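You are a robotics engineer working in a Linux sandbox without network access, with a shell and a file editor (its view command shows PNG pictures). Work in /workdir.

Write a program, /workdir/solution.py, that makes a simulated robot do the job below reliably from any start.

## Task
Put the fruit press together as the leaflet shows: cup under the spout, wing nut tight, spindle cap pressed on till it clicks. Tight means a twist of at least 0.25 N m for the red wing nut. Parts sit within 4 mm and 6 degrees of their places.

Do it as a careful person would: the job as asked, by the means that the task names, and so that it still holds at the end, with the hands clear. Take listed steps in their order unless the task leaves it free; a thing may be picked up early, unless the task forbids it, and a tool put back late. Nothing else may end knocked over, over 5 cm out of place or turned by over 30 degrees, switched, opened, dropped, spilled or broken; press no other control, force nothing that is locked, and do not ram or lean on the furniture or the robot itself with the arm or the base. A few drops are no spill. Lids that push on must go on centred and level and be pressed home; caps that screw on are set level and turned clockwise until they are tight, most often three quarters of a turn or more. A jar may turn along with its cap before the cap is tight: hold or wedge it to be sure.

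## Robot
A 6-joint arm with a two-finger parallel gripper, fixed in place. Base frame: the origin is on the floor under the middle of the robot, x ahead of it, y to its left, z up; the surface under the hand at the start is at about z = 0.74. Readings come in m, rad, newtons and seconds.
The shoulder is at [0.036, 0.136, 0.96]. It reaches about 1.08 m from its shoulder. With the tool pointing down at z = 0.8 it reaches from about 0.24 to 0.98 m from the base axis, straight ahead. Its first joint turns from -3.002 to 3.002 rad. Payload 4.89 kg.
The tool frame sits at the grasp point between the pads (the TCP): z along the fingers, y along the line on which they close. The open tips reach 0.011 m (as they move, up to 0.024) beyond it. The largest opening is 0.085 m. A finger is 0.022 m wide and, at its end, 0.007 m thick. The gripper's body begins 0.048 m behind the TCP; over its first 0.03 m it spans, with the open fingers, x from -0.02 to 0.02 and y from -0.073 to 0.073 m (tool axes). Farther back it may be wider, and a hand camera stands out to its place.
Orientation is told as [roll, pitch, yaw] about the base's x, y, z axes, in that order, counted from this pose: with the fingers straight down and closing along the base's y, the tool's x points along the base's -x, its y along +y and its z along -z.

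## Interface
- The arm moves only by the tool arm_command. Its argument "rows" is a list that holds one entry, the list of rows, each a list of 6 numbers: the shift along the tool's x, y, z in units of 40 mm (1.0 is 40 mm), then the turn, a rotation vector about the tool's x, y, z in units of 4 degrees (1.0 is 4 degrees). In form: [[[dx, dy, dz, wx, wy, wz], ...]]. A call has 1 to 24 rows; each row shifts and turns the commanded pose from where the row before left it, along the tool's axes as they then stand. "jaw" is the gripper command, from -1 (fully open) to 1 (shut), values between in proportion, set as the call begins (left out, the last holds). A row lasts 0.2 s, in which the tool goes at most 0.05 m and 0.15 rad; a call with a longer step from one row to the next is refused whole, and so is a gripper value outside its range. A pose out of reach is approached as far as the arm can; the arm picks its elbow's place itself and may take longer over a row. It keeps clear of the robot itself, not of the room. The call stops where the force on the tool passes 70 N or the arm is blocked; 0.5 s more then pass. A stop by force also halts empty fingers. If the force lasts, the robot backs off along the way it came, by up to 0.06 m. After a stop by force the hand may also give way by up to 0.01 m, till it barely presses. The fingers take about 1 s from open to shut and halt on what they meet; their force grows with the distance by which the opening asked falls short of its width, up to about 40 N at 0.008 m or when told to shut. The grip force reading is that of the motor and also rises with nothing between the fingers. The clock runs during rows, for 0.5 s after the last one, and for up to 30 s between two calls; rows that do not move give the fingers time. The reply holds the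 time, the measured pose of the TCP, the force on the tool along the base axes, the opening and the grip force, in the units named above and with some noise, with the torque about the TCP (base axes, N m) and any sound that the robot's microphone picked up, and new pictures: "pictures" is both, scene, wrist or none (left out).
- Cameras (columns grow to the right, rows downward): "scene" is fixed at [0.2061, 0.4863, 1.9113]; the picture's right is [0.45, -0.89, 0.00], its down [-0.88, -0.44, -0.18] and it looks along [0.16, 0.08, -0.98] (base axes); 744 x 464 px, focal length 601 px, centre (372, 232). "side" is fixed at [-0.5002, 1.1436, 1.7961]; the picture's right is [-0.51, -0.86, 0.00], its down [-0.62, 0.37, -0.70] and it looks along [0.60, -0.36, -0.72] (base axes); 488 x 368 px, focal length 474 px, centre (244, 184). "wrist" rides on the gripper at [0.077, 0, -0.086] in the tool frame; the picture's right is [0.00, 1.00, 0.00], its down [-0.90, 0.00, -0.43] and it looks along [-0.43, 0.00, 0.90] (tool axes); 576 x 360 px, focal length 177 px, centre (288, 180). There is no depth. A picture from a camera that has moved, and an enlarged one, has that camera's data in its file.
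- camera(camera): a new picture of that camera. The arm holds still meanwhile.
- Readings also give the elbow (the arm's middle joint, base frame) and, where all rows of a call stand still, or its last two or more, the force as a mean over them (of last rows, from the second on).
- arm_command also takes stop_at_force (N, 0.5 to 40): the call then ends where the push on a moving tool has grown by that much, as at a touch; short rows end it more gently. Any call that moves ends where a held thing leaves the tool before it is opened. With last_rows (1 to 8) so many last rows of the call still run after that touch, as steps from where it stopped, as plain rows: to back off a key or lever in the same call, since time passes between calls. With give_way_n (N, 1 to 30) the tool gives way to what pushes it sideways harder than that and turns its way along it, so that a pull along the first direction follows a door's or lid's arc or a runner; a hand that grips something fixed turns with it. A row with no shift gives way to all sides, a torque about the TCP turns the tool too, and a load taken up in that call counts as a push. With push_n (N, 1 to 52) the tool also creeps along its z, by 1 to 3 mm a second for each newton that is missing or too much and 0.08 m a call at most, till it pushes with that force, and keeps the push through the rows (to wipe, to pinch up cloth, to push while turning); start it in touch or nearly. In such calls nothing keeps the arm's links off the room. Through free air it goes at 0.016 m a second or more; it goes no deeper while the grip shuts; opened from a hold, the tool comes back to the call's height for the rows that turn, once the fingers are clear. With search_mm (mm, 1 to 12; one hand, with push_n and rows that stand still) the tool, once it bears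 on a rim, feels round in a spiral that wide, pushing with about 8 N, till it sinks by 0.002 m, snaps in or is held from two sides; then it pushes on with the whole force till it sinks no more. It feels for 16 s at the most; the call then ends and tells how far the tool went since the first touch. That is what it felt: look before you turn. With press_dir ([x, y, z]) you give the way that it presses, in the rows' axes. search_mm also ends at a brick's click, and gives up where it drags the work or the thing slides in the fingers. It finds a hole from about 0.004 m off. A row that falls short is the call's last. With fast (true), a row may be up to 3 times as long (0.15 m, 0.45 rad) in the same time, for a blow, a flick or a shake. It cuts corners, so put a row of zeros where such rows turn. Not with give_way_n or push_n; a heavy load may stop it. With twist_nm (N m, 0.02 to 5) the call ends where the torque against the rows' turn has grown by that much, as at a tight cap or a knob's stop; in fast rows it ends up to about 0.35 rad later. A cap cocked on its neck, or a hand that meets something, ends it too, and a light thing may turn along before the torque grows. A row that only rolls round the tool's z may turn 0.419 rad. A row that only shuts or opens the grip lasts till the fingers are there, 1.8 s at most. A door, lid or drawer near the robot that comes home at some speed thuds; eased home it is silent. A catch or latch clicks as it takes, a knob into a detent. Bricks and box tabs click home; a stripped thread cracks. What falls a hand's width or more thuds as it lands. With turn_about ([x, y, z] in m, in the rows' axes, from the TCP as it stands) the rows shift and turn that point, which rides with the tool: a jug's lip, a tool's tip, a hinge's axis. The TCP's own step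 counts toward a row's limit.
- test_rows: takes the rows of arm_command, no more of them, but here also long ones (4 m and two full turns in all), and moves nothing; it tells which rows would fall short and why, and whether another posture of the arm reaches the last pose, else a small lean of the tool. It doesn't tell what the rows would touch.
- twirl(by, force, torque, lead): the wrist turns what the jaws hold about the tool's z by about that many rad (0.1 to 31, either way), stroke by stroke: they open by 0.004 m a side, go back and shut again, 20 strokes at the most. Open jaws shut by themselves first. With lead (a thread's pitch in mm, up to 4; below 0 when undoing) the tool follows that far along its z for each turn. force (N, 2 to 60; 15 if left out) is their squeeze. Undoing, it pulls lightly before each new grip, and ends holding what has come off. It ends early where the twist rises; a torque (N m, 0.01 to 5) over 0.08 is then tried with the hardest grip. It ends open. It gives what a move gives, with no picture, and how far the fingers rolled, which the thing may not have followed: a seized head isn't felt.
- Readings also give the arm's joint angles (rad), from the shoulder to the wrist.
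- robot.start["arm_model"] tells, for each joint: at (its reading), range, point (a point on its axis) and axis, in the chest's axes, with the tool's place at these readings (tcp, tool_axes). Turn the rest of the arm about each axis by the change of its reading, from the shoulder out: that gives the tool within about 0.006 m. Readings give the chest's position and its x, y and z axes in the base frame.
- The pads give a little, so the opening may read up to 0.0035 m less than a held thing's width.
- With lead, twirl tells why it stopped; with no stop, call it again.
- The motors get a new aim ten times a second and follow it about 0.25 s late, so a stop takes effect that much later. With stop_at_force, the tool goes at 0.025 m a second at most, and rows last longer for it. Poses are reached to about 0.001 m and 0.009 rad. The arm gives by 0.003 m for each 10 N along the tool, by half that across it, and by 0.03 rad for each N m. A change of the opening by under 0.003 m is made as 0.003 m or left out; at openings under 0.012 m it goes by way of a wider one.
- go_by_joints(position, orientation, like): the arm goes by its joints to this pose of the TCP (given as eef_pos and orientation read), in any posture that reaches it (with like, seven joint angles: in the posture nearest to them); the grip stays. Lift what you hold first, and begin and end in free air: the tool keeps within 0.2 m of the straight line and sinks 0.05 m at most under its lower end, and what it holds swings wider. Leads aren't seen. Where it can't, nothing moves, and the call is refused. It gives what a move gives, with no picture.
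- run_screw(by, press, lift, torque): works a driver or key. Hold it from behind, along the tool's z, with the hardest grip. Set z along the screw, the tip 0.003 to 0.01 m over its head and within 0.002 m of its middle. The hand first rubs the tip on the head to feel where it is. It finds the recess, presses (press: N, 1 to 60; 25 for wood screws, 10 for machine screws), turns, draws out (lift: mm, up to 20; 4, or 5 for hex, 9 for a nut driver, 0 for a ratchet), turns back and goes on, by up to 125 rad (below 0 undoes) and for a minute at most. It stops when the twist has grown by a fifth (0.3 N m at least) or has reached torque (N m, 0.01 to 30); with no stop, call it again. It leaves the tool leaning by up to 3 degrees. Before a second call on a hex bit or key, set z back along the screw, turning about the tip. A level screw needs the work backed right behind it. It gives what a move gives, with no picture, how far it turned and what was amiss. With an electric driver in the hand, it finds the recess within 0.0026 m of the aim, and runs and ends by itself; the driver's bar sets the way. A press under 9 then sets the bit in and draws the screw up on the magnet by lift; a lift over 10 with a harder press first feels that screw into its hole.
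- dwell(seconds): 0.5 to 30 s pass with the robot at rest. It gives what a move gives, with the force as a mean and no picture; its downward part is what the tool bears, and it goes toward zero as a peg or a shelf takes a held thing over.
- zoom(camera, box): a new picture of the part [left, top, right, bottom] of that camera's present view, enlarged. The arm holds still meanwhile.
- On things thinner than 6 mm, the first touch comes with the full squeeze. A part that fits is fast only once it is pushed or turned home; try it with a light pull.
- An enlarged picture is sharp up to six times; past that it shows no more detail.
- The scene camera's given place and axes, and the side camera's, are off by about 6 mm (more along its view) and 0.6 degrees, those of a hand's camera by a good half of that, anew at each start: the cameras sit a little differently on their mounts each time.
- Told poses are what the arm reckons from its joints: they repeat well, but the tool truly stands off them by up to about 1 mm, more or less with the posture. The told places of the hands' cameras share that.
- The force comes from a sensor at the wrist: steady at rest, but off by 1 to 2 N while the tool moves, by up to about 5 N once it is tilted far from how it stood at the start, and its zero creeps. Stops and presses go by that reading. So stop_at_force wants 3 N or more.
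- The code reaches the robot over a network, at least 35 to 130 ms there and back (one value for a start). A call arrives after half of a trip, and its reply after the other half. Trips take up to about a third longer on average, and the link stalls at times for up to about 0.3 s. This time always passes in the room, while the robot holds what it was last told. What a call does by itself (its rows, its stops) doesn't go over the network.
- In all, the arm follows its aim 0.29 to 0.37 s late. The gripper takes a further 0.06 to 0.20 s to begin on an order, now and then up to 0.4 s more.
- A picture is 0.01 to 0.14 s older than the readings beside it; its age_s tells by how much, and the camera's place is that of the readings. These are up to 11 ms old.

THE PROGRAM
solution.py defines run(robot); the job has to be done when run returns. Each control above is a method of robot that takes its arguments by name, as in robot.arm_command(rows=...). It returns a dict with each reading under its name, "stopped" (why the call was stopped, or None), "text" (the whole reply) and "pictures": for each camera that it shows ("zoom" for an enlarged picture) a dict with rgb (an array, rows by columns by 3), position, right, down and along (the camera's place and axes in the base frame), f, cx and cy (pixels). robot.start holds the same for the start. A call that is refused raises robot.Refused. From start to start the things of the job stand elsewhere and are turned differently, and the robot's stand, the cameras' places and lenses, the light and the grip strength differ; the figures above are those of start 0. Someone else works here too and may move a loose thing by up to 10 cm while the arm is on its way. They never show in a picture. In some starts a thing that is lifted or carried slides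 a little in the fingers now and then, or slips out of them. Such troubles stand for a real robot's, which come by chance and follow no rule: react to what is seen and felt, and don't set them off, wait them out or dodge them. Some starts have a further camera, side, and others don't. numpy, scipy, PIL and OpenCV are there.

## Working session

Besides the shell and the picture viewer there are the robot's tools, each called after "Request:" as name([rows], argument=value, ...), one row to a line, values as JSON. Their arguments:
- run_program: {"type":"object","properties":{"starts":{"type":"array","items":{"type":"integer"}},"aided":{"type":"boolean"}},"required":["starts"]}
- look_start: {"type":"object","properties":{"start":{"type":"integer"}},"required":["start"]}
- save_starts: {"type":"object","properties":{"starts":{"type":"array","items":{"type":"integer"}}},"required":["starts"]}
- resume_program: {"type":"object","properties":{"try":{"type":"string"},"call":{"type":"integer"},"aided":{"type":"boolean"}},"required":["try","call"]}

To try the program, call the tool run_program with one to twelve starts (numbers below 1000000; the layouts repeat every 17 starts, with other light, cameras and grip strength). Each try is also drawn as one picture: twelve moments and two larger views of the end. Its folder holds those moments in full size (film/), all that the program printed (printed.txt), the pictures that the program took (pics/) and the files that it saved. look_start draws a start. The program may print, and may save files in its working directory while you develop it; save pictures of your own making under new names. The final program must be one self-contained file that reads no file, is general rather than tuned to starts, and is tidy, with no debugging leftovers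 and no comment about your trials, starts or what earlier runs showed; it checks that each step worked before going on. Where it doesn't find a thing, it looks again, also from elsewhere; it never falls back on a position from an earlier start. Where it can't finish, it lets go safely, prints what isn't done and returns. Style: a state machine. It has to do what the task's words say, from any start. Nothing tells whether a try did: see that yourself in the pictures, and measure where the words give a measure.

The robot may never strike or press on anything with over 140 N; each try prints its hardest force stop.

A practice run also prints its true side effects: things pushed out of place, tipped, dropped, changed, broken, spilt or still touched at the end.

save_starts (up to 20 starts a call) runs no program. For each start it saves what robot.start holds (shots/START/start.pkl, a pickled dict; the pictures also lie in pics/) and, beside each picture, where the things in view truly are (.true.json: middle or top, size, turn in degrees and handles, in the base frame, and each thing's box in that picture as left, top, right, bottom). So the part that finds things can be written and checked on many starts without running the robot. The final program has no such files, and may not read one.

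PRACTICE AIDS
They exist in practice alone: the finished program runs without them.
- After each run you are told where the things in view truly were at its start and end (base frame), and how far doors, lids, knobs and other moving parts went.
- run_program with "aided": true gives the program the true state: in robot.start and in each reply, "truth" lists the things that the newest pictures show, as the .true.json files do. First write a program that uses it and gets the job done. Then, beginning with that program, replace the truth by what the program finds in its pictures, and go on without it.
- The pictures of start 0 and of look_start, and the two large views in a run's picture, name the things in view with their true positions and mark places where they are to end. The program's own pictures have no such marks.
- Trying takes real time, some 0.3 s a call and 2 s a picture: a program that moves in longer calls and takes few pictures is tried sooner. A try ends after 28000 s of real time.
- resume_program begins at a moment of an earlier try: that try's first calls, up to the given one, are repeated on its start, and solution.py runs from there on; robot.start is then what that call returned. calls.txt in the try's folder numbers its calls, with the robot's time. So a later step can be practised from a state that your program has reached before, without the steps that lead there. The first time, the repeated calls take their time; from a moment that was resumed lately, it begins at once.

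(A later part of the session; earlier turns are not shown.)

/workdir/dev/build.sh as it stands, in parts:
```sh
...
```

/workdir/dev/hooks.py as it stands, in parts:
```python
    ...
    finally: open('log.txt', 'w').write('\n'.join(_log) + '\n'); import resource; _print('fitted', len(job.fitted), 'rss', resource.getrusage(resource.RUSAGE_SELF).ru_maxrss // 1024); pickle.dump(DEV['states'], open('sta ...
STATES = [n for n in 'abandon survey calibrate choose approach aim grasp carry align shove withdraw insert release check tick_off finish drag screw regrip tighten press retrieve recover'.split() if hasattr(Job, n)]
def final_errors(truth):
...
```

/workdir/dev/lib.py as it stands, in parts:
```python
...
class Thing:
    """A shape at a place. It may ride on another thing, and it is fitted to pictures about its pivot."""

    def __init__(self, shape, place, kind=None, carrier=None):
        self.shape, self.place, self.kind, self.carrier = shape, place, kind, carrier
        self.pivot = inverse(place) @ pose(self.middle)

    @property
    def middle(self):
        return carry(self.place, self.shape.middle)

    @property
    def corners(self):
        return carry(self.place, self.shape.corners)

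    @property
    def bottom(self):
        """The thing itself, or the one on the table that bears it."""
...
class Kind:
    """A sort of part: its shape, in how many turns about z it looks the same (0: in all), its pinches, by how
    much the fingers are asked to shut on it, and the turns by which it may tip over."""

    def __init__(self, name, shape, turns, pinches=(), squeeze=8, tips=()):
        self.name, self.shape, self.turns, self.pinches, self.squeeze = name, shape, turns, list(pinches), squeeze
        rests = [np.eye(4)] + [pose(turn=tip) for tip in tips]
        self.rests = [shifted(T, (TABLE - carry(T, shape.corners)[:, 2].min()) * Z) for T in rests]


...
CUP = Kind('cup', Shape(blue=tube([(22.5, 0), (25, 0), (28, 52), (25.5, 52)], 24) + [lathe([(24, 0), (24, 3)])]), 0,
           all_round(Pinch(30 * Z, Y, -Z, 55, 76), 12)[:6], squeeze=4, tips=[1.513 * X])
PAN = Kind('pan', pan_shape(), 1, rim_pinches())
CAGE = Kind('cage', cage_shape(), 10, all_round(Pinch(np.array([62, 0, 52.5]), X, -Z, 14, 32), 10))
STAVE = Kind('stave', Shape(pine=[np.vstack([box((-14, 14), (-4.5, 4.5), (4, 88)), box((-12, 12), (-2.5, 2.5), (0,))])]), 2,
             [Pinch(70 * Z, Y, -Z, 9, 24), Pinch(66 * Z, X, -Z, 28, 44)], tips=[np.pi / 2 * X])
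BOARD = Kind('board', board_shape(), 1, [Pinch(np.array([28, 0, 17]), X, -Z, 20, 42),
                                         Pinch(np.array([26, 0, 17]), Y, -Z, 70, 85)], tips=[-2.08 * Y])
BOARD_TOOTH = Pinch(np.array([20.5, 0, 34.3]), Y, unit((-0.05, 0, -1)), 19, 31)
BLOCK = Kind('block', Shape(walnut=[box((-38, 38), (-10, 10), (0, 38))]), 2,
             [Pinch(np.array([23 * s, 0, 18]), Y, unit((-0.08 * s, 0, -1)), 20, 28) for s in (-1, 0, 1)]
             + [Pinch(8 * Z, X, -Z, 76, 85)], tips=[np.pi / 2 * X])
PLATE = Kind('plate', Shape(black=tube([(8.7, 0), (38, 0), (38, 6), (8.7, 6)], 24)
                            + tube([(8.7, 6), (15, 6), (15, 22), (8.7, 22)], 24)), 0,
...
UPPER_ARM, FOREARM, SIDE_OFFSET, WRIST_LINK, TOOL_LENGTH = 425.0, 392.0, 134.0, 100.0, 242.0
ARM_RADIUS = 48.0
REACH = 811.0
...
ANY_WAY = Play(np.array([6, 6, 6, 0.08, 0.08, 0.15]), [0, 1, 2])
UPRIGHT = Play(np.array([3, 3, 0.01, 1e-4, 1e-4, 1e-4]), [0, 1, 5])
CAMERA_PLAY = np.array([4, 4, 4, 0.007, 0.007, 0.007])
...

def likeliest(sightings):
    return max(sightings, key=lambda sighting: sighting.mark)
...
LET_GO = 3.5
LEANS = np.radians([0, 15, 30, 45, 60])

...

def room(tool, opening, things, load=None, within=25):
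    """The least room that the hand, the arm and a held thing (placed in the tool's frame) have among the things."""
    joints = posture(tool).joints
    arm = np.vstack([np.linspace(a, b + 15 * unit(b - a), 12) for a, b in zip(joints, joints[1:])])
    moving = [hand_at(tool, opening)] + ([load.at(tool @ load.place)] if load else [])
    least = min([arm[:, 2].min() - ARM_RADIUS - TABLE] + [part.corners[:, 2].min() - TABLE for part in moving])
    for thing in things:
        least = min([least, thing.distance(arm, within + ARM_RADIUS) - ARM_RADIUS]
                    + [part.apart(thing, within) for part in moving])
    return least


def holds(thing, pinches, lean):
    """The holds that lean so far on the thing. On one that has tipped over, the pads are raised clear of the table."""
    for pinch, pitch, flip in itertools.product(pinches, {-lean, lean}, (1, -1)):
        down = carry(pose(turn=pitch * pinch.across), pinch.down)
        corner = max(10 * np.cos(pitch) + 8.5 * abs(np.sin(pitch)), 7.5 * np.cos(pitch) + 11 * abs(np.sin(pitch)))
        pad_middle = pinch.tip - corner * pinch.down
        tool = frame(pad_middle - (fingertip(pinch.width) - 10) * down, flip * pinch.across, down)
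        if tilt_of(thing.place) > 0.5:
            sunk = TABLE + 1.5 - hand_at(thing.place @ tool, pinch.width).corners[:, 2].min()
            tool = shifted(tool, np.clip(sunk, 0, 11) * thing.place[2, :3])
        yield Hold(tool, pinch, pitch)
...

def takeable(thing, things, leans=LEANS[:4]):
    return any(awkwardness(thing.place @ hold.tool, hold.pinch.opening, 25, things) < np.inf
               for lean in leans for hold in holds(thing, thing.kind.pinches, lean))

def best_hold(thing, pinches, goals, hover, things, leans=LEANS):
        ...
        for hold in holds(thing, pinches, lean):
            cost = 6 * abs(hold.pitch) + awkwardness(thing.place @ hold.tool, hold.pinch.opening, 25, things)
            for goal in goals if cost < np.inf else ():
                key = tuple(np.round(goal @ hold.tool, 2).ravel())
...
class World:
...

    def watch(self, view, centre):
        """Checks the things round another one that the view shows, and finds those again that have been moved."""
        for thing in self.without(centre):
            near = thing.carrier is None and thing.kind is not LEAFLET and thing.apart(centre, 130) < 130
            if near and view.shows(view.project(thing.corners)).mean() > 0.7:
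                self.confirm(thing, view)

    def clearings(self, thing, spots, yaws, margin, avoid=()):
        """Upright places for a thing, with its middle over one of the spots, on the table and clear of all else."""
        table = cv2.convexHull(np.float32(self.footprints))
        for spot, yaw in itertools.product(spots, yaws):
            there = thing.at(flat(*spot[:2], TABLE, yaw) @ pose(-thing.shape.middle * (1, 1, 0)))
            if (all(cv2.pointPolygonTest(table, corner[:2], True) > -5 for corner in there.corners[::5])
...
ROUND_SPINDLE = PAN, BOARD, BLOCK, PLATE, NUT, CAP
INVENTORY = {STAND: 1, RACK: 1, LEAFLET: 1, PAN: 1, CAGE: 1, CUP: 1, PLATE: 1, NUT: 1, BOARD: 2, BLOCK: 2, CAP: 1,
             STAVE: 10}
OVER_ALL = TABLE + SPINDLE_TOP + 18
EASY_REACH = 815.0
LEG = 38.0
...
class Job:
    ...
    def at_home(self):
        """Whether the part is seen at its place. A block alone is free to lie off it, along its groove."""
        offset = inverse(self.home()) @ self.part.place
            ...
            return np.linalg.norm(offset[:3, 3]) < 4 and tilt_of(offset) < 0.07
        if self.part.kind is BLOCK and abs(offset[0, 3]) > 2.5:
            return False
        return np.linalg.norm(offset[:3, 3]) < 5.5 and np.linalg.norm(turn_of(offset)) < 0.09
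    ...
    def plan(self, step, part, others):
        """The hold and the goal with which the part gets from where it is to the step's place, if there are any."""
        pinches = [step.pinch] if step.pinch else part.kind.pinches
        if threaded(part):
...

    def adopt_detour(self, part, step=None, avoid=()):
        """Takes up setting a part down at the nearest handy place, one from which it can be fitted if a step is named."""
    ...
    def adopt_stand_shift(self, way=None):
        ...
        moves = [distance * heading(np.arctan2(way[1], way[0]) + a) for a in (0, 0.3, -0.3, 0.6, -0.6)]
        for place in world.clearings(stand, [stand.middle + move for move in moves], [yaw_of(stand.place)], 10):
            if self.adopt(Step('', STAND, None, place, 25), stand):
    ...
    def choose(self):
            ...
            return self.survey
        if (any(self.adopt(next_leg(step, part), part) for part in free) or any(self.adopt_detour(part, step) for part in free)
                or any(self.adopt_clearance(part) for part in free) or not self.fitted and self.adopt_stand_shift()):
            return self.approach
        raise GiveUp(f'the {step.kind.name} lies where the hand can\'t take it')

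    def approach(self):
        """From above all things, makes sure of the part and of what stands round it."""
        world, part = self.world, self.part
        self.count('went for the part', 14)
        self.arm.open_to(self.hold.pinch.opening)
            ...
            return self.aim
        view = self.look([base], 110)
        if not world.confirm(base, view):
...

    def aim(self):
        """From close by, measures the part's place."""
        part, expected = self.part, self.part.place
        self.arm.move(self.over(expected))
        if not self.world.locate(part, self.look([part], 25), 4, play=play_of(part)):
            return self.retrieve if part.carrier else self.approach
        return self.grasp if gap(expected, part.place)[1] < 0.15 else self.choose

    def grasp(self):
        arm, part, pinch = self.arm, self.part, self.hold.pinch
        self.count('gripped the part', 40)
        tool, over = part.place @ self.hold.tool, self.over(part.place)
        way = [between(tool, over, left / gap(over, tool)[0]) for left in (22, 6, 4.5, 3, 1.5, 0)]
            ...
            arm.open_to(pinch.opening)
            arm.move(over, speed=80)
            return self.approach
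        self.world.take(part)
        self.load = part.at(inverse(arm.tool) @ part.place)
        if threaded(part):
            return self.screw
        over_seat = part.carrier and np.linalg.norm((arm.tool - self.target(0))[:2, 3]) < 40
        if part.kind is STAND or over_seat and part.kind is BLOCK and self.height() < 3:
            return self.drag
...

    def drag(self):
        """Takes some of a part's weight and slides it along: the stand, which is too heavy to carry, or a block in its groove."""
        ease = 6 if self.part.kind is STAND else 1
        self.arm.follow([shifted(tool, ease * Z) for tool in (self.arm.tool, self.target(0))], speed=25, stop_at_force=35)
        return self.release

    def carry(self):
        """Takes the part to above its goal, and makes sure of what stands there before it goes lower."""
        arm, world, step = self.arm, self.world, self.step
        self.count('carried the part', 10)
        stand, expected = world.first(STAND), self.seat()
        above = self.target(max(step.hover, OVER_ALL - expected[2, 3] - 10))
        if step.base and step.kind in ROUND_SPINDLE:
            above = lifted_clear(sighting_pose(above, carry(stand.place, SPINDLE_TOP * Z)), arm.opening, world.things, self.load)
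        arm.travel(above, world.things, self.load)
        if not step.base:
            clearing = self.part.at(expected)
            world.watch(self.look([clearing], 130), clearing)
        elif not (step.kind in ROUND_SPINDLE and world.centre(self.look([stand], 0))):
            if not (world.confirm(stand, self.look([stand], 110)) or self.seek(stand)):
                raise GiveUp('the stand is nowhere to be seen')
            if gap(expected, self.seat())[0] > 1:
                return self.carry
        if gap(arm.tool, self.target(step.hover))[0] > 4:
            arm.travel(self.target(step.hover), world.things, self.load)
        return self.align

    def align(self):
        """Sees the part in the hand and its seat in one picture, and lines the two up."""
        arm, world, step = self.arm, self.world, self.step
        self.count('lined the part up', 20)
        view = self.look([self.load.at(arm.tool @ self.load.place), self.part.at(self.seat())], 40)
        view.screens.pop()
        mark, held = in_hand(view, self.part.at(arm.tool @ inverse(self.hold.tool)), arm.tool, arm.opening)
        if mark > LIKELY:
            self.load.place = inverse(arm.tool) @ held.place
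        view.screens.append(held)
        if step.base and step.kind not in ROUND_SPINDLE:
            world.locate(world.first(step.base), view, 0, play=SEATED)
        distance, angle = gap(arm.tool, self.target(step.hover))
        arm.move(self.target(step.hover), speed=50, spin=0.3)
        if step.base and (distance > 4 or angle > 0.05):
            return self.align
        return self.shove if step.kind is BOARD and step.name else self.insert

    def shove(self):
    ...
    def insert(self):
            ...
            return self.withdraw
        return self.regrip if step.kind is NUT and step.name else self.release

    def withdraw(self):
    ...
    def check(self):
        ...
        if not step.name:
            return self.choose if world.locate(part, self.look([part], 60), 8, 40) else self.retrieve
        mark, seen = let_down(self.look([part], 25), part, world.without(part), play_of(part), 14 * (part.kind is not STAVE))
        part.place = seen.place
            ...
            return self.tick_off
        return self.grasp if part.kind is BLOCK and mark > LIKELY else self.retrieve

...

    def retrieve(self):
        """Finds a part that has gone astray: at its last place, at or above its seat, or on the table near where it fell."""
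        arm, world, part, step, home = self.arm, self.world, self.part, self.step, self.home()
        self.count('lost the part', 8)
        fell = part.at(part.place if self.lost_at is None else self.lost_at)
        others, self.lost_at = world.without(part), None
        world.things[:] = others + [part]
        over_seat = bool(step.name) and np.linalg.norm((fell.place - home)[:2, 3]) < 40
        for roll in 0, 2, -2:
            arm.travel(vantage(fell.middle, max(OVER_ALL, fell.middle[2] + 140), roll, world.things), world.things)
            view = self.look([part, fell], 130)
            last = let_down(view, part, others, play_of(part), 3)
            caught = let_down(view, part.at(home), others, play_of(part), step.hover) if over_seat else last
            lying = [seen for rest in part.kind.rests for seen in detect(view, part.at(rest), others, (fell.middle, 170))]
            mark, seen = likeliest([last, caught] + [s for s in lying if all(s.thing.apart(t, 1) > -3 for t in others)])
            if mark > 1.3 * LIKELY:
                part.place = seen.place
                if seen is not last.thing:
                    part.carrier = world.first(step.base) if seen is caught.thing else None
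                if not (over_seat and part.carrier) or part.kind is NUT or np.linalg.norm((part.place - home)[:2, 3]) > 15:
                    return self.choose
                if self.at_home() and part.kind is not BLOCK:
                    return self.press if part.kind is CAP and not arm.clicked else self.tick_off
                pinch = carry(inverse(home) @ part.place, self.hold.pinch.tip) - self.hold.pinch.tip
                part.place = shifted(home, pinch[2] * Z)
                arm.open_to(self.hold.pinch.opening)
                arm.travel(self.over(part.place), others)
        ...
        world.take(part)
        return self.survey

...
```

View /workdir/pics/m1.png

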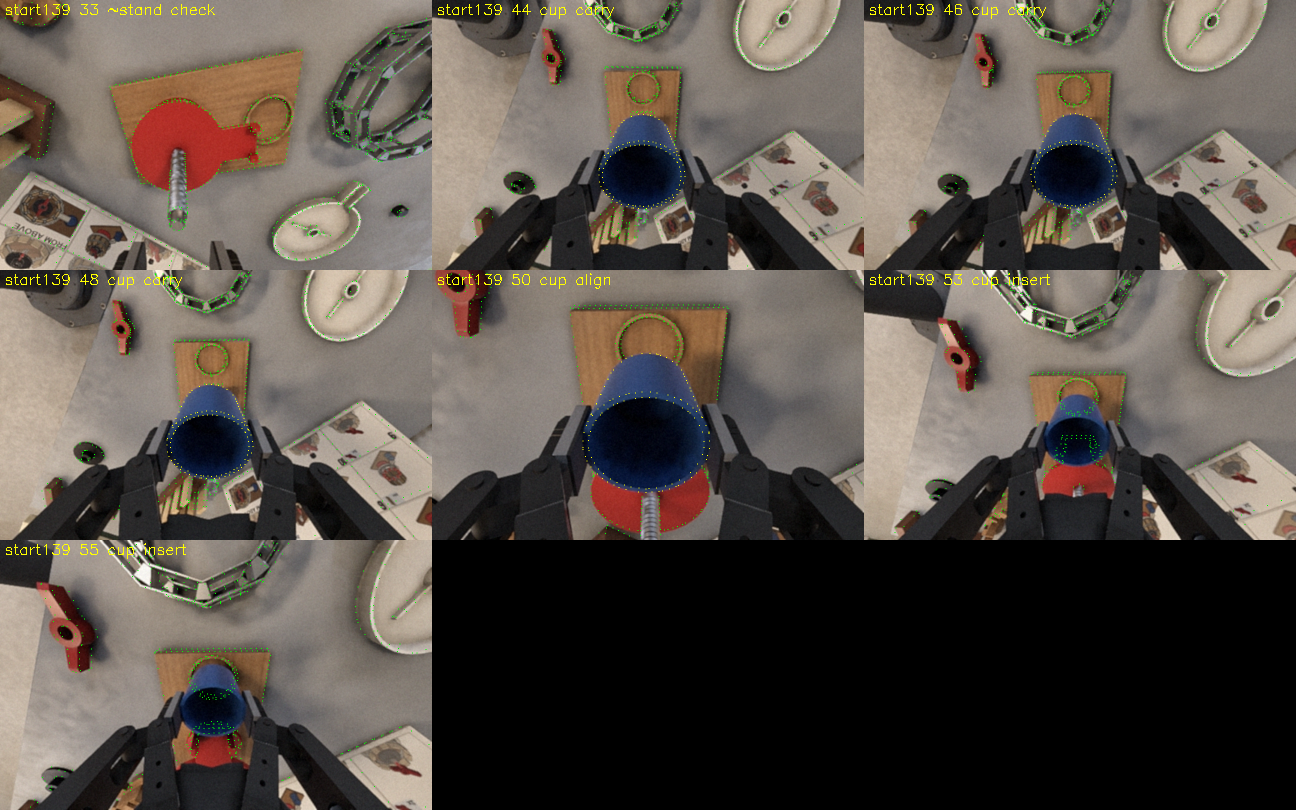

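```bash
cd /workdir; cp -r src /tmp/src_028; cd dev; cat > _e.py <<'E'
from ed import *
# --- models
sub(M,'''    much the fingers are asked to shut on it, and the turns by which it may tip over."""

    def __init__(self, name, shape, turns, pinches=(), squeeze=8, tips=()):
        self.name, self.shape, self.turns, self.pinches, self.squeeze = name, shape, turns, list(pinches), squeeze
        rests = [np.eye(4)] + [pose(turn=tip) for tip in tips]
        self.rests = [shifted(T, (TABLE - carry(T, shape.corners)[:, 2].min()) * Z) for T in rests]
''','''    much the fingers are asked to shut on it, the turn by which it may tip over, and its pinches when it lies so."""

    def __init__(self, name, shape, turns, pinches=(), squeeze=8, tip=0 * X, lying=()):
        def resting(turn):
            middle, corners = carry(pose(turn=turn), shape.middle), carry(pose(turn=turn), shape.corners)
            return pose((*-middle[:2], TABLE - corners[:, 2].min()), turn)

        self.name, self.shape, self.turns, self.squeeze = name, shape, turns, squeeze
        self.pinches, self.lying = list(pinches), list(lying)
        self.rests = [resting(0 * X)] + ([resting(tip)] if lying else [])
        # The hand can right it by a quarter turn. What is left of its tilt then, it loses by itself.
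        self.righted = resting(tip * (1 - np.pi / 2 / max(np.linalg.norm(tip), np.pi / 2)))
''')
sub(M,'''squeeze=4, tips=[1.513 * X])''','''squeeze=4,
           tip=1.513 * X, lying=[Pinch(np.array([0, -10, 40]), X, -Y, 55, 76)])''')
sub(M,'''Pinch(66 * Z, X, -Z, 28, 44)], tips=[np.pi / 2 * X])''','''Pinch(66 * Z, X, -Z, 28, 44)],
             tip=np.pi / 2 * X, lying=[Pinch(np.array([0, -3, z]), X, -Y, 28, 44) for z in (74, 56, 40)])''')
sub(M,'''Y, -Z, 70, 85)], tips=[-2.08 * Y])''','''Y, -Z, 70, 85)],
             tip=-2.08 * Y, lying=[Pinch(np.array([20.3, 0, 38.9]), Y, unit((-0.873, 0, 0.487)), 70, 85)])''')
sub(M,'''+ [Pinch(8 * Z, X, -Z, 76, 85)], tips=[np.pi / 2 * X])''','''+ [Pinch(8 * Z, X, -Z, 76, 85)],
             tip=np.pi / 2 * X, lying=[Pinch(np.array([0, -7, 19]), *way) for way in ((X, -Y, 76, 85), (Z, -Y, 38, 54))])''')
sub(G,'''    """A shape at a place. It may ride on another thing, and it is fitted to pictures about its pivot."""
''','''    """A shape at a place. It may ride on another thing, and it is fitted to pictures about its pivot.

    Its snags are the tool poses from which the hand has tried in vain to take it."""
''')
sub(G,'''        self.pivot = inverse(place) @ pose(self.middle)
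''','''        self.pivot, self.snags = inverse(place) @ pose(self.middle), []
''')
sub(G,'''    @property
    def bottom(self):''','''    @property
    def tipped(self):
        return tilt_of(self.place) > 0.9

    @property
    def pinches(self):
        return self.kind.lying if self.tipped else self.kind.pinches

    @property
    def bottom(self):''')
# --- arm model
sub(R,'ARM_RADIUS = 48.0','WRIST_RADIUS, FOREARM_RADIUS = 54.0, 72.0')
sub(P,'LEANS = np.radians([0, 15, 30, 45, 60])','LEANS = np.radians([0, 15, 30, 45])')
method(P,'room','''def room(tool, opening, things, load=None, within=25):
    """The least room that the hand, the arm and a held thing (placed in the tool's frame) have among the things."""
    joints = posture(tool).joints
    links = [np.linspace(a, b + 15 * unit(b - a), 14) for a, b in zip(joints, joints[1:])]
    limbs = (np.vstack(links[:2]), WRIST_RADIUS), (np.vstack(links[2:]), FOREARM_RADIUS)
    moving = [hand_at(tool, opening)] + ([load.at(tool @ load.place)] if load else [])
    least = min([axis[:, 2].min() - radius for axis, radius in limbs] + [part.corners[:, 2].min() for part in moving]) - TABLE
    for thing in things:
        least = min([least] + [thing.distance(axis, within + radius) - radius for axis, radius in limbs]
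                    + [part.apart(thing, within) for part in moving])
    return least
''','')
method(P,'holds','''def holds(thing, pinches, lean):
    """The holds that lean so far on the thing."""
    for pinch, pitch, flip in itertools.product(pinches, {-lean, lean}, (1, -1)):
        down = carry(pose(turn=pitch * pinch.across), pinch.down)
        corner = max(10 * np.cos(pitch) + 8.5 * abs(np.sin(pitch)), 7.5 * np.cos(pitch) + 11 * abs(np.sin(pitch)))
        pad_middle = pinch.tip - corner * pinch.down
        tool = frame(pad_middle - (fingertip(pinch.width) - 10) * down, flip * pinch.across, down)
        if not thing.tipped or hand_at(thing.place @ tool, pinch.width + 2).apart(thing, 1) > -0.5:
            yield Hold(tool, pinch, pitch)
''','')
sub(P,'leans=LEANS[:4]','leans=LEANS')
sub(P,'holds(thing, thing.kind.pinches, lean)','holds(thing, thing.pinches, lean)')
sub(P,'''            cost = 6 * abs(hold.pitch) + awkwardness(thing.place @ hold.tool, hold.pinch.opening, 25, things)
''','''            tool = thing.place @ hold.tool
            snags = sum(distance < 40 and angle < 0.5 for distance, angle in (gap(tool, snag) for snag in thing.snags))
            cost = 6 * abs(hold.pitch) + 2.5 * snags + awkwardness(tool, hold.pinch.opening, 25, things)
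''')
# --- vision
sub(V,'''UPRIGHT = Play(''','''PROPPED = Play(np.array([15, 15, 15, 0.3, 0.3, 0.3]), [0, 1, 2])
UPRIGHT = Play(''')
sub(V,'''def likeliest(sightings):''','''def fallen(views, part, others, area):
    """The likeliest sighting, in views from several sides, of a part that lies on the table or propped on something."""
    def sighting(place, play, reaches):
        trial = part.at(place)
        fit([trial], views, twins, play, reaches)
        touch = min([trial.corners[:, 2].min() - TABLE] + [trial.apart(other, 5) for other in others])
        return Sighting(np.mean([likeness(view, trial, others) for view in views]) if abs(touch) < 4 else 0, trial)

    def seeds(height, known):
        return [(seen, view.eye) for view in views for rest in part.kind.rests
                for seen in detect(view, part.at(shifted(rest, height * Z)), known, area)]

    twins = [other for other in others if other.kind is part.kind]
    found = sorted(seeds(0, others), key=lambda seed: -seed[0].mark)[:4]
    level = likeliest([Sighting(0, part)] + [sighting(seen.thing.place, ON_TABLE, (2, 1.5, 1, 0.7, 0.5)) for seen, _ in found])
    if level.mark > SURE and all(level.thing.apart(other, 3) >= 3 for other in others):
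        return level
    starts = []
    for (_, seen), eye in found[:2] + sorted(seeds(20, twins), key=lambda seed: -seed[0].mark)[:4]:
        ray = (eye - seen.middle) / (eye - seen.middle)[2]
        starts += [shifted(turned(seen.place, 0.3 * way, seen.middle), (TABLE + up - seen.corners[:, 2].min()) * ray)
                   for up in (6, 16, 28) for way in (0 * X, X, -X, Y, -Y)]
    propped = likeliest([level] + [sighting(place, PROPPED, (8, 6, 4, 3, 2, 1.5, 1, 0.7, 0.5)) for place in starts])
    return propped if propped.mark > level.mark + 0.08 else level


def likeliest(sightings):''')
# --- world
method(W,'watch','''    def watch(self, view, centre):
        """Checks the things round another one, and finds those again that have been moved, also from out of view."""
        for thing in self.without(centre):
            if thing.carrier or thing.kind is LEAFLET or thing.apart(centre, 150) >= 150:
                continue
            if view.shows(view.project(thing.corners)).mean() > 0.7:
                self.confirm(thing, view)
            elif not self.cages_on(thing):
                mark, seen = self.sight(thing, view, 12, MOVED)
                if mark > 1.3 * LIKELY and gap(seen.place, thing.place)[0] > 15:
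                    self.put(thing, seen.place)
''')
method(W,'clearings','''    def clearings(self, thing, rest, spots, yaws, margin, avoid=()):
        """Places for a thing that rests so, with its middle over one of the spots, on the table and clear of all else."""
        table = cv2.convexHull(np.float32(self.footprints))
        for spot, yaw in itertools.product(spots, yaws):
            there = thing.at(flat(*spot[:2], 0, yaw) @ rest)
            if (all(cv2.pointPolygonTest(table, corner[:2], True) > -5 for corner in there.corners[::5])
                    and all(there.apart(other, margin + 1) > margin for other in [*self.without(thing), *avoid])):
                yield there.place

    def free_slots(self):
        """The places in the rack where no stave stands."""
        return [slot for rack in self.all_of(RACK) for slot in RACK_SLOTS
                if all(gap(rack.place @ slot, stave.place)[0] > 15 for stave in self.all_of(STAVE))]
''')
# --- job
sub(J,'''INVENTORY = {''','''FREE_WAYS = {CUP: X + Y, BLOCK: X}      # the axes along which its seat leaves a part free to slide
INVENTORY = {''')
sub(J,'''EASY_REACH = 815.0''','''OVER_LOOSE = TABLE + 105
EASY_REACH = 815.0''')
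sub(J,'''        """Whether the part is seen at its place. A block alone is free to lie off it, along its groove."""''','''        """Whether the part is seen at its place."""''')
sub(J,'''        if self.part.kind is BLOCK and abs(offset[0, 3]) > 2.5:
''','''        if np.linalg.norm(offset[:3, 3] * FREE_WAYS.get(self.part.kind, 0)) > 2.1 + 0.3 * self.tries['slid the part']:
''')
sub(J,"pinches = [step.pinch] if step.pinch else part.kind.pinches","pinches = [step.pinch] if step.pinch else part.pinches")
method(J,'adopt_detour','''    def asides(self, part, rest, avoid=()):
        """Moves that set a part aside so that it rests thus, the nearest first. A stave stands only in the rack."""
        world = self.world
        if part.kind is STAVE and tilt_of(rest) < 0.1:
            return (Step('', STAVE, RACK, slot, 32, 7, (2, 0)) for slot in world.free_slots())
        spots = [SHOULDER + r * heading(self.bearing + a) for r in range(520, 840, 40) for a in np.arange(-0.9, 0.9, 0.06)]
        spots.sort(key=lambda spot: np.linalg.norm((spot - part.middle)[:2]))
        yaws = yaw_of(part.place) + np.array([0, 1, -1, 2, -2, 3, -3, 4]) * np.pi / 4
        places = world.clearings(part, rest, spots, yaws[:8 if part.kind.turns or part.tipped else 1], 35, avoid)
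        return (Step('', part.kind, None, place, 20) for place in places)

    def adopt_detour(self, part, step=None, avoid=()):
        """Takes up setting a part upright at a handy place, one from which it can be fitted if a step is named."""
        others = self.world.without(part)
        avoid = [*avoid, Thing(BUILT_UP, self.world.first(STAND).place)]
        moves = self.asides(part, part.kind.righted if part.tipped else part.kind.rests[0], avoid)
        for move in itertools.islice(moves, 120 if takeable(part, others) else 0):
            there = part.at(self.seat(move))
            if (self.plan(move, part, others) and takeable(there, others + avoid, [0])
                    and (not step or self.plan(next_leg(step, there), there, others))):
                return self.adopt(move, part)
        return False

    def adopt_turning(self, part):
        """Takes up laying a part that has tipped over where, and the way round in which, the hand can right it."""
        others = self.world.without(part)
        for move in itertools.islice(self.asides(part, part.kind.rests[-1]), 400 if takeable(part, others) else 0):
            there = part.at(move.place)
            if (takeable(there, others, LEANS[-1:]) and self.plan(move, part, others) and any(
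                    self.plan(then, there, others) for then in itertools.islice(self.asides(there, part.kind.righted), 16))):
                return self.adopt(move, part)
        return False
''')
sub(J,"world.clearings(stand, [stand.middle + move for move in moves],","world.clearings(stand, STAND.rests[0], [stand.middle + move for move in moves],")
sub(J,'''        if (any(self.adopt(next_leg(step, part), part) for part in free) or any(self.adopt_detour(part, step) for part in free)
                or any(self.adopt_clearance(part) for part in free) or not self.fitted and self.adopt_stand_shift()):
            return self.approach
        raise GiveUp(f'the {step.kind.name} lies where the hand can\\'t take it')
''','''        if (any(self.adopt(next_leg(step, part), part) for part in free) or any(self.adopt_detour(part, step) for part in free)
                or any(self.adopt_turning(part) for part in free if part.tipped)
                or any(self.adopt_clearance(part) for part in free) or not self.fitted and self.adopt_stand_shift()):
            return self.approach
        if free[0].carrier or self.tries['looked for the part'] > 2:
            raise GiveUp(f'the {step.kind.name} lies where the hand can\\'t take it')
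        self.part = free[0]
        return self.inspect
''')
sub(J,"view = self.look([base], 110)","view = self.look([base], 130)")
method(J,'aim','''    def aim(self):
        """Feels its way down to close above the part, and measures its place."""
        arm, part, expected = self.arm, self.part, self.part.place
        part.snags.append(expected @ self.hold.tool)
        arm.move(self.over(expected, OVER_LOOSE))
        if not arm.move(self.over(expected), stop_at_force=6):
            arm.move(self.over(expected, OVER_ALL), speed=80)
            return self.retrieve
        if not self.world.locate(part, self.look([part], 25), 4, play=play_of(part)):
            return self.retrieve if part.carrier or len(part.snags) > 1 else self.approach
        return self.grasp if gap(expected, part.place)[1] < 0.15 else self.choose
''')
sub(J,'''            arm.move(over, speed=80)
            return self.approach
        self.world.take(part)
''','''            arm.move(over, speed=80)
            return self.approach if part.carrier or part.kind is STAND else self.inspect
        part.snags.clear()
        self.world.take(part)
''')
sub(J,"over_seat and part.kind is BLOCK and self.height() < 3","over_seat and part.kind in FREE_WAYS and self.height() < 3")
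method(J,'drag','''    def drag(self):
        """Takes some of a part's weight and slides it home: the stand, which is too heavy to carry, or a part on its seat."""
        self.count('slid the part', 6)
        eased = shifted(self.arm.tool, (6 if self.part.kind is STAND else 0.7) * Z)
        slide = (self.home() - self.arm.tool @ self.load.place)[:3, 3] * (X + Y)
        self.arm.follow([eased, shifted(eased, slide)], speed=25, stop_at_force=35 if self.part.kind is STAND else 12)
        return self.release
''')
method(J,'carry','''    def carry(self):
        """Takes the part to above its goal, and makes sure of what stands there before it goes lower."""
        arm, world, step, expected = self.arm, self.world, self.step, self.seat()
        self.count('carried the part', 12)
        base = step.base and world.first(step.base).bottom
        above = self.target(max(step.hover, OVER_ALL - expected[2, 3] - 10))
        if base and step.kind in ROUND_SPINDLE:
            above = lifted_clear(sighting_pose(above, carry(base.place, SPINDLE_TOP * Z)), arm.opening, world.things, self.load)
        arm.travel(above, world.things, self.load)
        if not base:
            clearing = self.part.at(expected)
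            world.watch(self.look([clearing], 130), clearing)
        elif not (step.kind in ROUND_SPINDLE and world.centre(self.look([base], 0))):
            if not (world.confirm(base, self.look([base], 110)) or self.seek(base)):
                raise GiveUp(f'the {base.kind.name} is nowhere to be seen')
            if gap(expected, self.seat())[0] > 1:
                return self.carry
        if gap(arm.tool, self.target(step.hover))[0] > 4:
            arm.travel(self.target(step.hover), world.things, self.load)
        return self.align
''')
method(J,'align','''    def align(self):
        """Sees the part in the hand and its seat in one picture, and lines the two up. Where pictures disagree, it averages."""
        arm, world, step = self.arm, self.world, self.step
        for trust in 1, 1, 0.5, 0.4, 0.3:
            view = self.look([self.load.at(arm.tool @ self.load.place), self.part.at(self.seat())], 40)
            view.screens.pop()
            mark, held = in_hand(view, self.part.at(arm.tool @ inverse(self.hold.tool)), arm.tool, arm.opening)
            if mark > LIKELY:
                self.load.place = between(self.load.place, inverse(arm.tool) @ held.place, trust)
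            view.screens.append(held)
            if step.base and step.kind not in ROUND_SPINDLE:
                world.locate(world.first(step.base), view, 0, play=SEATED)
            distance, angle = gap(arm.tool, self.target(step.hover))
            arm.move(self.target(step.hover), speed=50, spin=0.3)
            if not step.base or distance < 4 and angle < 0.05:
                break
        return self.shove if step.kind is BOARD and step.name else self.insert
''')
sub(J,"        return self.regrip if step.kind is NUT and step.name else self.release\n","        return {'cup': self.drag, 'wing nut': self.regrip}.get(step.name, self.release)\n")
sub(J,"            return self.choose if world.locate(part, self.look([part], 60), 8, 40) else self.retrieve\n",
"            stands = tilt_of(part.place) < 0.1 and world.locate(part, self.look([part], 60), 8, 40)\n            return self.choose if stands else self.retrieve\n")
sub(J,"return self.grasp if part.kind is BLOCK and mark > LIKELY else self.retrieve","return self.grasp if part.kind in FREE_WAYS and mark > LIKELY else self.retrieve")
method(J,'retrieve','''    def retrieve(self):
        """Looks for a part that has gone astray where it last sat and, if it was over its seat, at and above that."""
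        arm, world, part, step, home = self.arm, self.world, self.part, self.step, self.home()
        fell = part.at(part.place if self.lost_at is None else self.lost_at)
        over_seat = bool(step.name) and np.linalg.norm((fell.place - home)[:2, 3]) < 40
        others = world.without(part)
        world.things[:] = others + [part]
        self.count('lost the part', 12)
        for roll in (0, 2, -2) if over_seat or part.carrier else ():
            arm.travel(vantage(fell.middle, max(OVER_ALL, fell.middle[2] + 140), roll, world.things), world.things)
            view = self.look([part, fell], 130)
            last = let_down(view, part, others, play_of(part), 3)
            caught = let_down(view, part.at(home), others, play_of(part), step.hover) if over_seat else last
            mark, seen = likeliest([last, caught])
            if mark > 1.3 * LIKELY:
                part.place, self.lost_at = seen.place, None
                if seen is not last.thing:
                    part.carrier = world.first(step.base)
                if not (over_seat and part.carrier) or part.kind is NUT or np.linalg.norm((part.place - home)[:2, 3]) > 15:
                    return self.choose
                if self.at_home() and part.kind not in FREE_WAYS:
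                    return self.press if part.kind is CAP and not arm.clicked else self.tick_off
                pinch = carry(inverse(home) @ part.place, self.hold.pinch.tip) - self.hold.pinch.tip
                part.place = shifted(home, pinch[2] * Z)
                arm.open_to(self.hold.pinch.opening)
                arm.travel(self.over(part.place), others)
                return self.check if part.kind in FREE_WAYS and pinch[2] < 3 else self.grasp
        return self.inspect

    def inspect(self):
        """Looks from several sides at a part that fell or couldn't be taken, to learn how it lies and what lies round it."""
        world, part = self.world, self.part
        self.count('looked for the part', 12)
        spot = np.r_[part.at(part.place if self.lost_at is None else self.lost_at).middle[:2], TABLE]
        others, self.lost_at, views = world.without(part), None, []
        for roll in 0, 2.2, -2.2:
            self.arm.travel(vantage(spot, OVER_ALL, roll, others), others)
            views.append(self.cameras.look('wrist', [spot + 170 * heading(a) for a in range(6)]))
            mark, seen = fallen(views[-2:], part, others, (spot, 170)) if views[1:] else (0, None)
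            if mark > 1.3 * LIKELY:
                part.place, part.carrier, world.things = seen.place, None, others + [part]
                for view in views:
                    world.watch(view, part)
                return self.choose
        world.take(part)
        return self.survey
''')
E
python3 _e.py; sed -i 's/press retrieve recover/press retrieve inspect recover/' hooks.py; cd ..; dev/build.sh dev/hooks.py; grep -n 'rests' src/*.py | cut -c1-170; cd dev; (timeout 500 python3 sim.py 'range(17)' '[None]') > /tmp/simA.txt 2>&1 & (cd /workdir/dev; timeout 500 python3 sim.py 'range(17)' '[1,2]') > /tmp/simB.txt 2>&1; wait; cut -c1-250 /tmp/simA.txt; grep -v ' ok cpu' /tmp/simB.txt
```

```text
src/20_models.py:24:        self.rests = [resting(0 * X)] + ([resting(tip)] if lying else [])
src/40_vision.py:398:        return [(seen, view.eye) for view in views for rest in part.kind.rests
src/65_world.py:42:    def spot(self, kind, rests, sights, count):
src/65_world.py:48:        models = [joined(Thing(kind.shape, rest, kind), [Thing(STAVE.shape, rest @ slot) for slot in slots]) for rest in rests]
src/65_world.py:119:        """Places for a thing that rests so, with its middle over one of the spots, on the table and clear of all else."""
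src/70_job.py:233:        """Moves that set a part aside so that it rests thus, the nearest first. A stave stands only in the rack."""
src/70_job.py:247:        moves = self.asides(part, part.kind.righted if part.tipped else part.kind.rests[0], avoid)
src/70_job.py:258:        for move in itertools.islice(self.asides(part, part.kind.rests[-1]), 400 if takeable(part, others) else 0):
src/70_job.py:271:        for place in world.clearings(stand, STAND.rests[0], [stand.middle + move for move in moves], [yaw_of(stand.place)], 10):
src/70_job.py:312:                    world.spot(kind, kind.rests if self.calibrated else kind.rests[:1], sights, INVENTORY[kind])
0 None cup(17/17) pan L-15(2/11) cage(25/1) ^board(22/18 w70) board(25/1) ^board(19/17) board(25/1) block(18/2) block(18/2) plate(11/9) wing (7/7) cap(4/2) ok cpu0
1 None ~cap L15(4/2) cup(25/17) pan(2/10) cage(25/1) ^board(19/17) board(25/1) ^board(19/17) board(25/1) block(18/2) block(17/2) plate(11/9) wing (7/7) cap(4/2) ok cpu2
2 None ~wing (7/4) cup(25/17) pan(2/14) cage(25/1) ^board(19/17) board(25/1) ^board(19/17) board(25/1) block(18/2) block(18/2) plate(11/9) wing (7/7) cap(4/2) ok cpu2
3 None ~stand(25/25) cup(25/17) pan(2/10) cage(25/1) stave L-15(25/4) ^board(19/17) board(25/1) ^board(22/18 w70) board(25/1) block(18/2) block(18/2) plate(11/9) wing (7/7) cap L-15(4/2) ok cpu0
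4 None cup(25/17) pan(2/14) cage(25/1) ^board(19/17) board(25/1) ^board(19/17) board(25/1) block(18/2) block(18/2) plate(11/9) wing (7/7) cap L15(4/2) ok cpu0
5 None cup(25/17) pan L-15(2/11) cage(25/1) stave L-15(20/4) stave L-15(20/4) stave L-15(20/4) stave L-30(25/4) ^board(19/17) board(25/1) ^board(22/18 w70) board(25/1) block(18/2) ~block L30(11/9) block(18/2) plate(11/9) wing (7/7) cap L30(4/2) ok cp
6 None cup(25/17) pan(2/14) cage(25/1) ^board(19/17) board(25/1) ^board(22/18 w70) board(25/1) block(18/2) block(18/2) plate(11/9) wing (7/7) cap(4/2) ok cpu0
7 None cup(25/17) pan(2/11) cage(25/1) ^board(19/17) board(25/1) ^board L15(22/18 w70) board(25/1) block(18/2) block(18/2) plate(11/9) wing (7/7) cap(4/2) ok cpu0
8 None ~wing (7/4) ~stand(25/25) cup(25/17) pan(2/10) cage(25/1) ^board(19/17) board(25/1) ^board(22/18 w70) board(25/1) block(18/2) block(18/2) plate(11/9) wing (7/7) cap(4/2) ok cpu0
9 None cup(19/17) pan(2/10) cage(25/1) ^board(22/18 w70) board(25/1) ^board(19/17) board(25/1) block(18/2) block(18/2) plate(11/9) wing (7/7) cap(4/2) ok cpu0
10 None ~cap L-45(3/2) cup(25/17) pan(2/11) cage(25/1) ^board(22/18 w70) board(25/1) ^board(22/18 w70) board(25/1) block(18/2) block(18/2) plate(11/9) wing (7/7) cap(4/2) ok cpu1
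11 None cup(25/17) pan(2/14) cage(25/1) ^board(22/18 w70) board(25/1) ^board(19/17) board(25/1) block(18/2) block(18/2) plate(11/9) wing (7/7) cap L15(4/2) ok cpu0
12 None cup(25/17) pan(2/10) cage(25/1) ^board(22/18 w70) board(25/1) ^board L15(22/18 w70) board(25/1) block(18/2) block(18/2) plate(11/9) wing (7/7) cap(4/2) ok cpu0
13 None cup(23/17) pan(2/14) cage(25/1) ^board(22/18 w70) board(25/1) ^board L-30(22/17 w70) board(25/1) block(18/2) block(18/2) plate(11/9) wing (7/7) cap(4/2) ok cpu0
14 None ~wing (7/4) ~stand(25/25) cup(23/17) pan(2/11) cage(25/1) ^board(17/17) board(25/1) ^board L-45(15/17) board(25/1) block(4/2) block(18/2) plate(11/9) wing (7/7) cap(4/2) ok cpu0
15 None cup(25/17) pan(2/10) cage(25/1) ^board(19/17) board(25/1) ^board(22/18 w70) board(25/1) block(18/2) block(18/2) plate(11/9) wing (7/7) cap(4/2) ok cpu0
16 None cup(25/17) pan(2/10) cage(25/1) stave L-15(25/4) ^board(22/18 w70) board(25/1) ^board(19/17) board(25/1) block(18/2) block(18/2) plate(11/9) wing (7/7) cap(4/2) ok cpu0
7 701 *stand@785* SURVEY cpu4
```

```bash
cd /workdir/dev; python3 - <<'E'
s=open('sim.py').read()
s=s.replace("        if s==j.survey: out.append('SURVEY'); break\n","        if s in (j.survey,j.inspect): out.append('NOPLAN '+j.part.kind.name); break\n")
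s=s.replace("        st,p=j.step,j.part; lean","""        if FALL and j.part.kind.name==FALL and falls>=0 and j.step.base is not RACK and j.step.base:
            falls-=1
            if falls<0: fall(j,j.part,rng); out.append('*fell@%.0f*'%reach_of(j.part.middle)); continue
        st,p=j.step,j.part; lean""")
s=s.replace("    if os.environ.get('STAND')","    if FALL: victim=None; falls=rng.integers(dict(cup=1,stave=10,board=2,block=2)[FALL])*(2 if FALL=='board' else 1)\n    if os.environ.get('STAND')")
s=s.replace("def simulate","""FALL=os.environ.get('FALL')
def fall(j,part,rng):
    table=cv2.convexHull(np.float32(j.world.footprints))
    for k in range(2000):
        T=flat(*(part.middle+rng.uniform(0,85+k/20)*heading(rng.uniform(0,6.3)))[:2],0,rng.uniform(0,6.3))@part.kind.rests[-1]; t=part.at(T)
        if all(t.apart(o,4)>0 for o in j.world.without(part)) and cv2.pointPolygonTest(table,t.middle[:2],True)>-10: part.place,part.carrier=T,None; return
def simulate""")
s=s.replace("        w.put(p,j.home());","        w.put(p,j.home())\n        if 0.1<tilt_of(p.place)<0.9: p.place=flat(*p.middle[:2],0,yaw_of(p.place))@p.kind.rests[0]\n        pass;")
s=s.replace("        if st.name: j.tick_off()","        if st.name: j.tick_off()\n        if FALL and falls<0 and st.name: out.append('ok'); break")
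s=s.replace("if seed is None or not st.name and not st.base or abs(lean)>1:","if (falls<0 if FALL else seed is None or not st.name and not st.base or abs(lean)>1):")
open('sim.py','w').write(s)
E
python3 sim.py '[7]' '[1]'; (FALL=board timeout 550 python3 sim.py 'range(17)' '[1,2]') > /tmp/simA.txt 2>&1 & (cd /workdir/dev; FALL=block timeout 550 python3 sim.py 'range(17)' '[1,2]') > /tmp/simB.txt 2>&1; wait; cut -c1-150 /tmp/simA.txt /tmp/simB.txt
```

```text
7 701 *stand@785* NOPLAN pan cpu5
0 1 *fell@668* ~board L-30(8/8 w70) ^board(19/17) board(25/1) ok cpu0
0 2 *fell@576* ^board(22/18 w70) board(25/1) ok cpu0
1 101 *fell@641* ~board L-30(8/8 w70) ^board(22/18 w70) board(25/1) ok cpu2
1 102 *fell@534* ^board(22/18 w70) board(25/1) ok cpu1
2 201 *fell@659* ~board L-30(8/8 w70) ^board(22/18 w70) board(25/1) ok cpu2
2 202 *fell@666* ^board(19/17) board(25/1) ok cpu2
3 301 *fell@741* ^board(19/17) board(25/1) ok cpu0
3 302 *fell@789* ~board L-30(5/8 w70) ^board(19/17) board(25/1) ok cpu0
4 401 *fell@798* ~board L-30(8/20 w70) ^board(19/17) board(25/1) ok cpu0
4 402 *fell@738* ^board(22/18 w70) board(25/1) ok cpu0
5 501 *fell@841* ~board(1/5 w70) ~board L-45(7/24 w70) ^board(22/18 w70) board(25/1) ok cpu4
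5 502 *fell@749* ^board(19/17) board(25/1) ok cpu0
6 601 *fell@840* ~board L-30(8/8 w70) ^board(22/18 w70) board(25/1) ok cpu1
6 602 *fell@610* ^board(19/17) board(25/1) ok cpu0
7 701 *fell@961* ~board L-30(8/14 w70) ^board(19/17) board(25/1) ok cpu0
7 702 *fell@646* ^board L15(22/18 w70) board(25/1) ok cpu0
8 801 *fell@703* ^board(19/17) board(25/1) ok cpu0
8 802 *fell@736* ~board L-30(8/12 w70) ^board(22/18 w70) board(25/1) ok cpu0
9 901 *fell@859* ~board(9/5 w70) ~board L-30(8/8 w70) ^board(19/17) board(25/1) ok cpu11
9 902 *fell@600* ^board(17/18 w70) board(25/1) ok cpu1
10 1001 *fell@762* ~board L-30(8/25 w70) ^board(22/18 w70) board(25/1) ok cpu2
10 1002 *fell@667* ^board(19/17) board(25/1) ok cpu2
11 1101 *fell@674* ~board L-30(8/25 w70) ^board(22/18 w70) board(25/1) ok cpu0
11 1102 *fell@674* ~board L-30(8/25 w70) ^board(19/17) board(25/1) ok cpu0
12 1201 *fell@600* ^board L15(22/18 w70) board(25/1) ok cpu0
12 1202 *fell@620* ^board L15(22/18 w70) board(25/1) ok cpu0
13 1301 *fell@712* ^board L-30(22/17 w70) board(25/1) ok cpu0
13 1302 *fell@1018* NOPLAN board cpu0
14 1401 *fell@1059* NOPLAN board cpu0
14 1402 *fell@724* ^board L-45(15/17) board(25/1) ok cpu0
15 1501 *fell@685* ^board(19/17) board(25/1) ok cpu0
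15 1502 *fell@718* ~board L-45(3/25 w70) ^board(22/18 w70) board(25/1) ok cpu0
16 1601 *fell@700* ^board(22/18 w70) board(25/1) ok cpu0
16 1602 *fell@756* ~board L-45(7/25 w70) ^board(19/17) board(25/1) ok cpu0
0 1 *fell@743* ~block L30(6/6) block(18/2) ok cpu1
0 2 *fell@664* block(18/2) ok cpu0
1 101 *fell@768* ~block L30(3/6) block(18/2) ok cpu1
1 102 *fell@522* block(17/2) ok cpu2
2 201 *fell@636* ~block L30(6/6) block(18/2) ok cpu1
2 202 *fell@584* block(18/2) ok cpu2
3 301 *fell@633* block(18/2) ok cpu0
3 302 *fell@782* ~block L45(5/7) block(18/2) ok cpu1
4 401 *fell@747* ~block L45(5/7) block(18/2) ok cpu1
4 402 *fell@658* block(18/2) ok cpu1
5 501 *fell@777* ~block L30(6/6) block(18/2) ok cpu1
5 502 *fell@748* ~block L30(6/6) block(18/2) ok cpu1
6 601 *fell@820* ~block L45(3/7) block(18/2) ok cpu0
6 602 *fell@600* block(18/2) ok cpu0
7 701 *fell@670* ~block L30(6/6) block(18/2) ok cpu1
7 702 *fell@634* block(18/2) ok cpu1
8 801 *fell@648* block(18/2) ok cpu1
8 802 *fell@773* ~block(6/4) ~block L30(6/5) block(18/2) ok cpu25
9 901 *fell@690* ~block L45(5/7) block(18/2) ok cpu1
9 902 *fell@599* block(18/2) ok cpu1
10 1001 *fell@656* ~block L30(6/6) block(18/2) ok cpu2
10 1002 *fell@637* block(18/2) ok cpu2
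11 1101 *fell@571* ~block L30(6/6) block(18/2) ok cpu1
11 1102 *fell@571* ~block L30(6/6) block(18/2) ok cpu1
12 1201 *fell@668* block(18/2) ok cpu1
12 1202 *fell@691* block(18/2) ok cpu1
13 1301 *fell@514* block(18/2) ok cpu0
13 1302 *fell@724* ~block L30(6/6) block(18/2) ok cpu1
14 1401 *fell@671* ~block L30(6/6) block(18/2) ok cpu0
14 1402 *fell@723* block(14/2) ok cpu0
15 1501 *fell@564* block(18/2) ok cpu0
15 1502 *fell@665* ~block L30(6/6) block(18/2) ok cpu1
16 1601 *fell@626* block(18/2) ok cpu1
16 1602 *fell@811* ~block L30(6/6) block(18/2) ok cpu1
```

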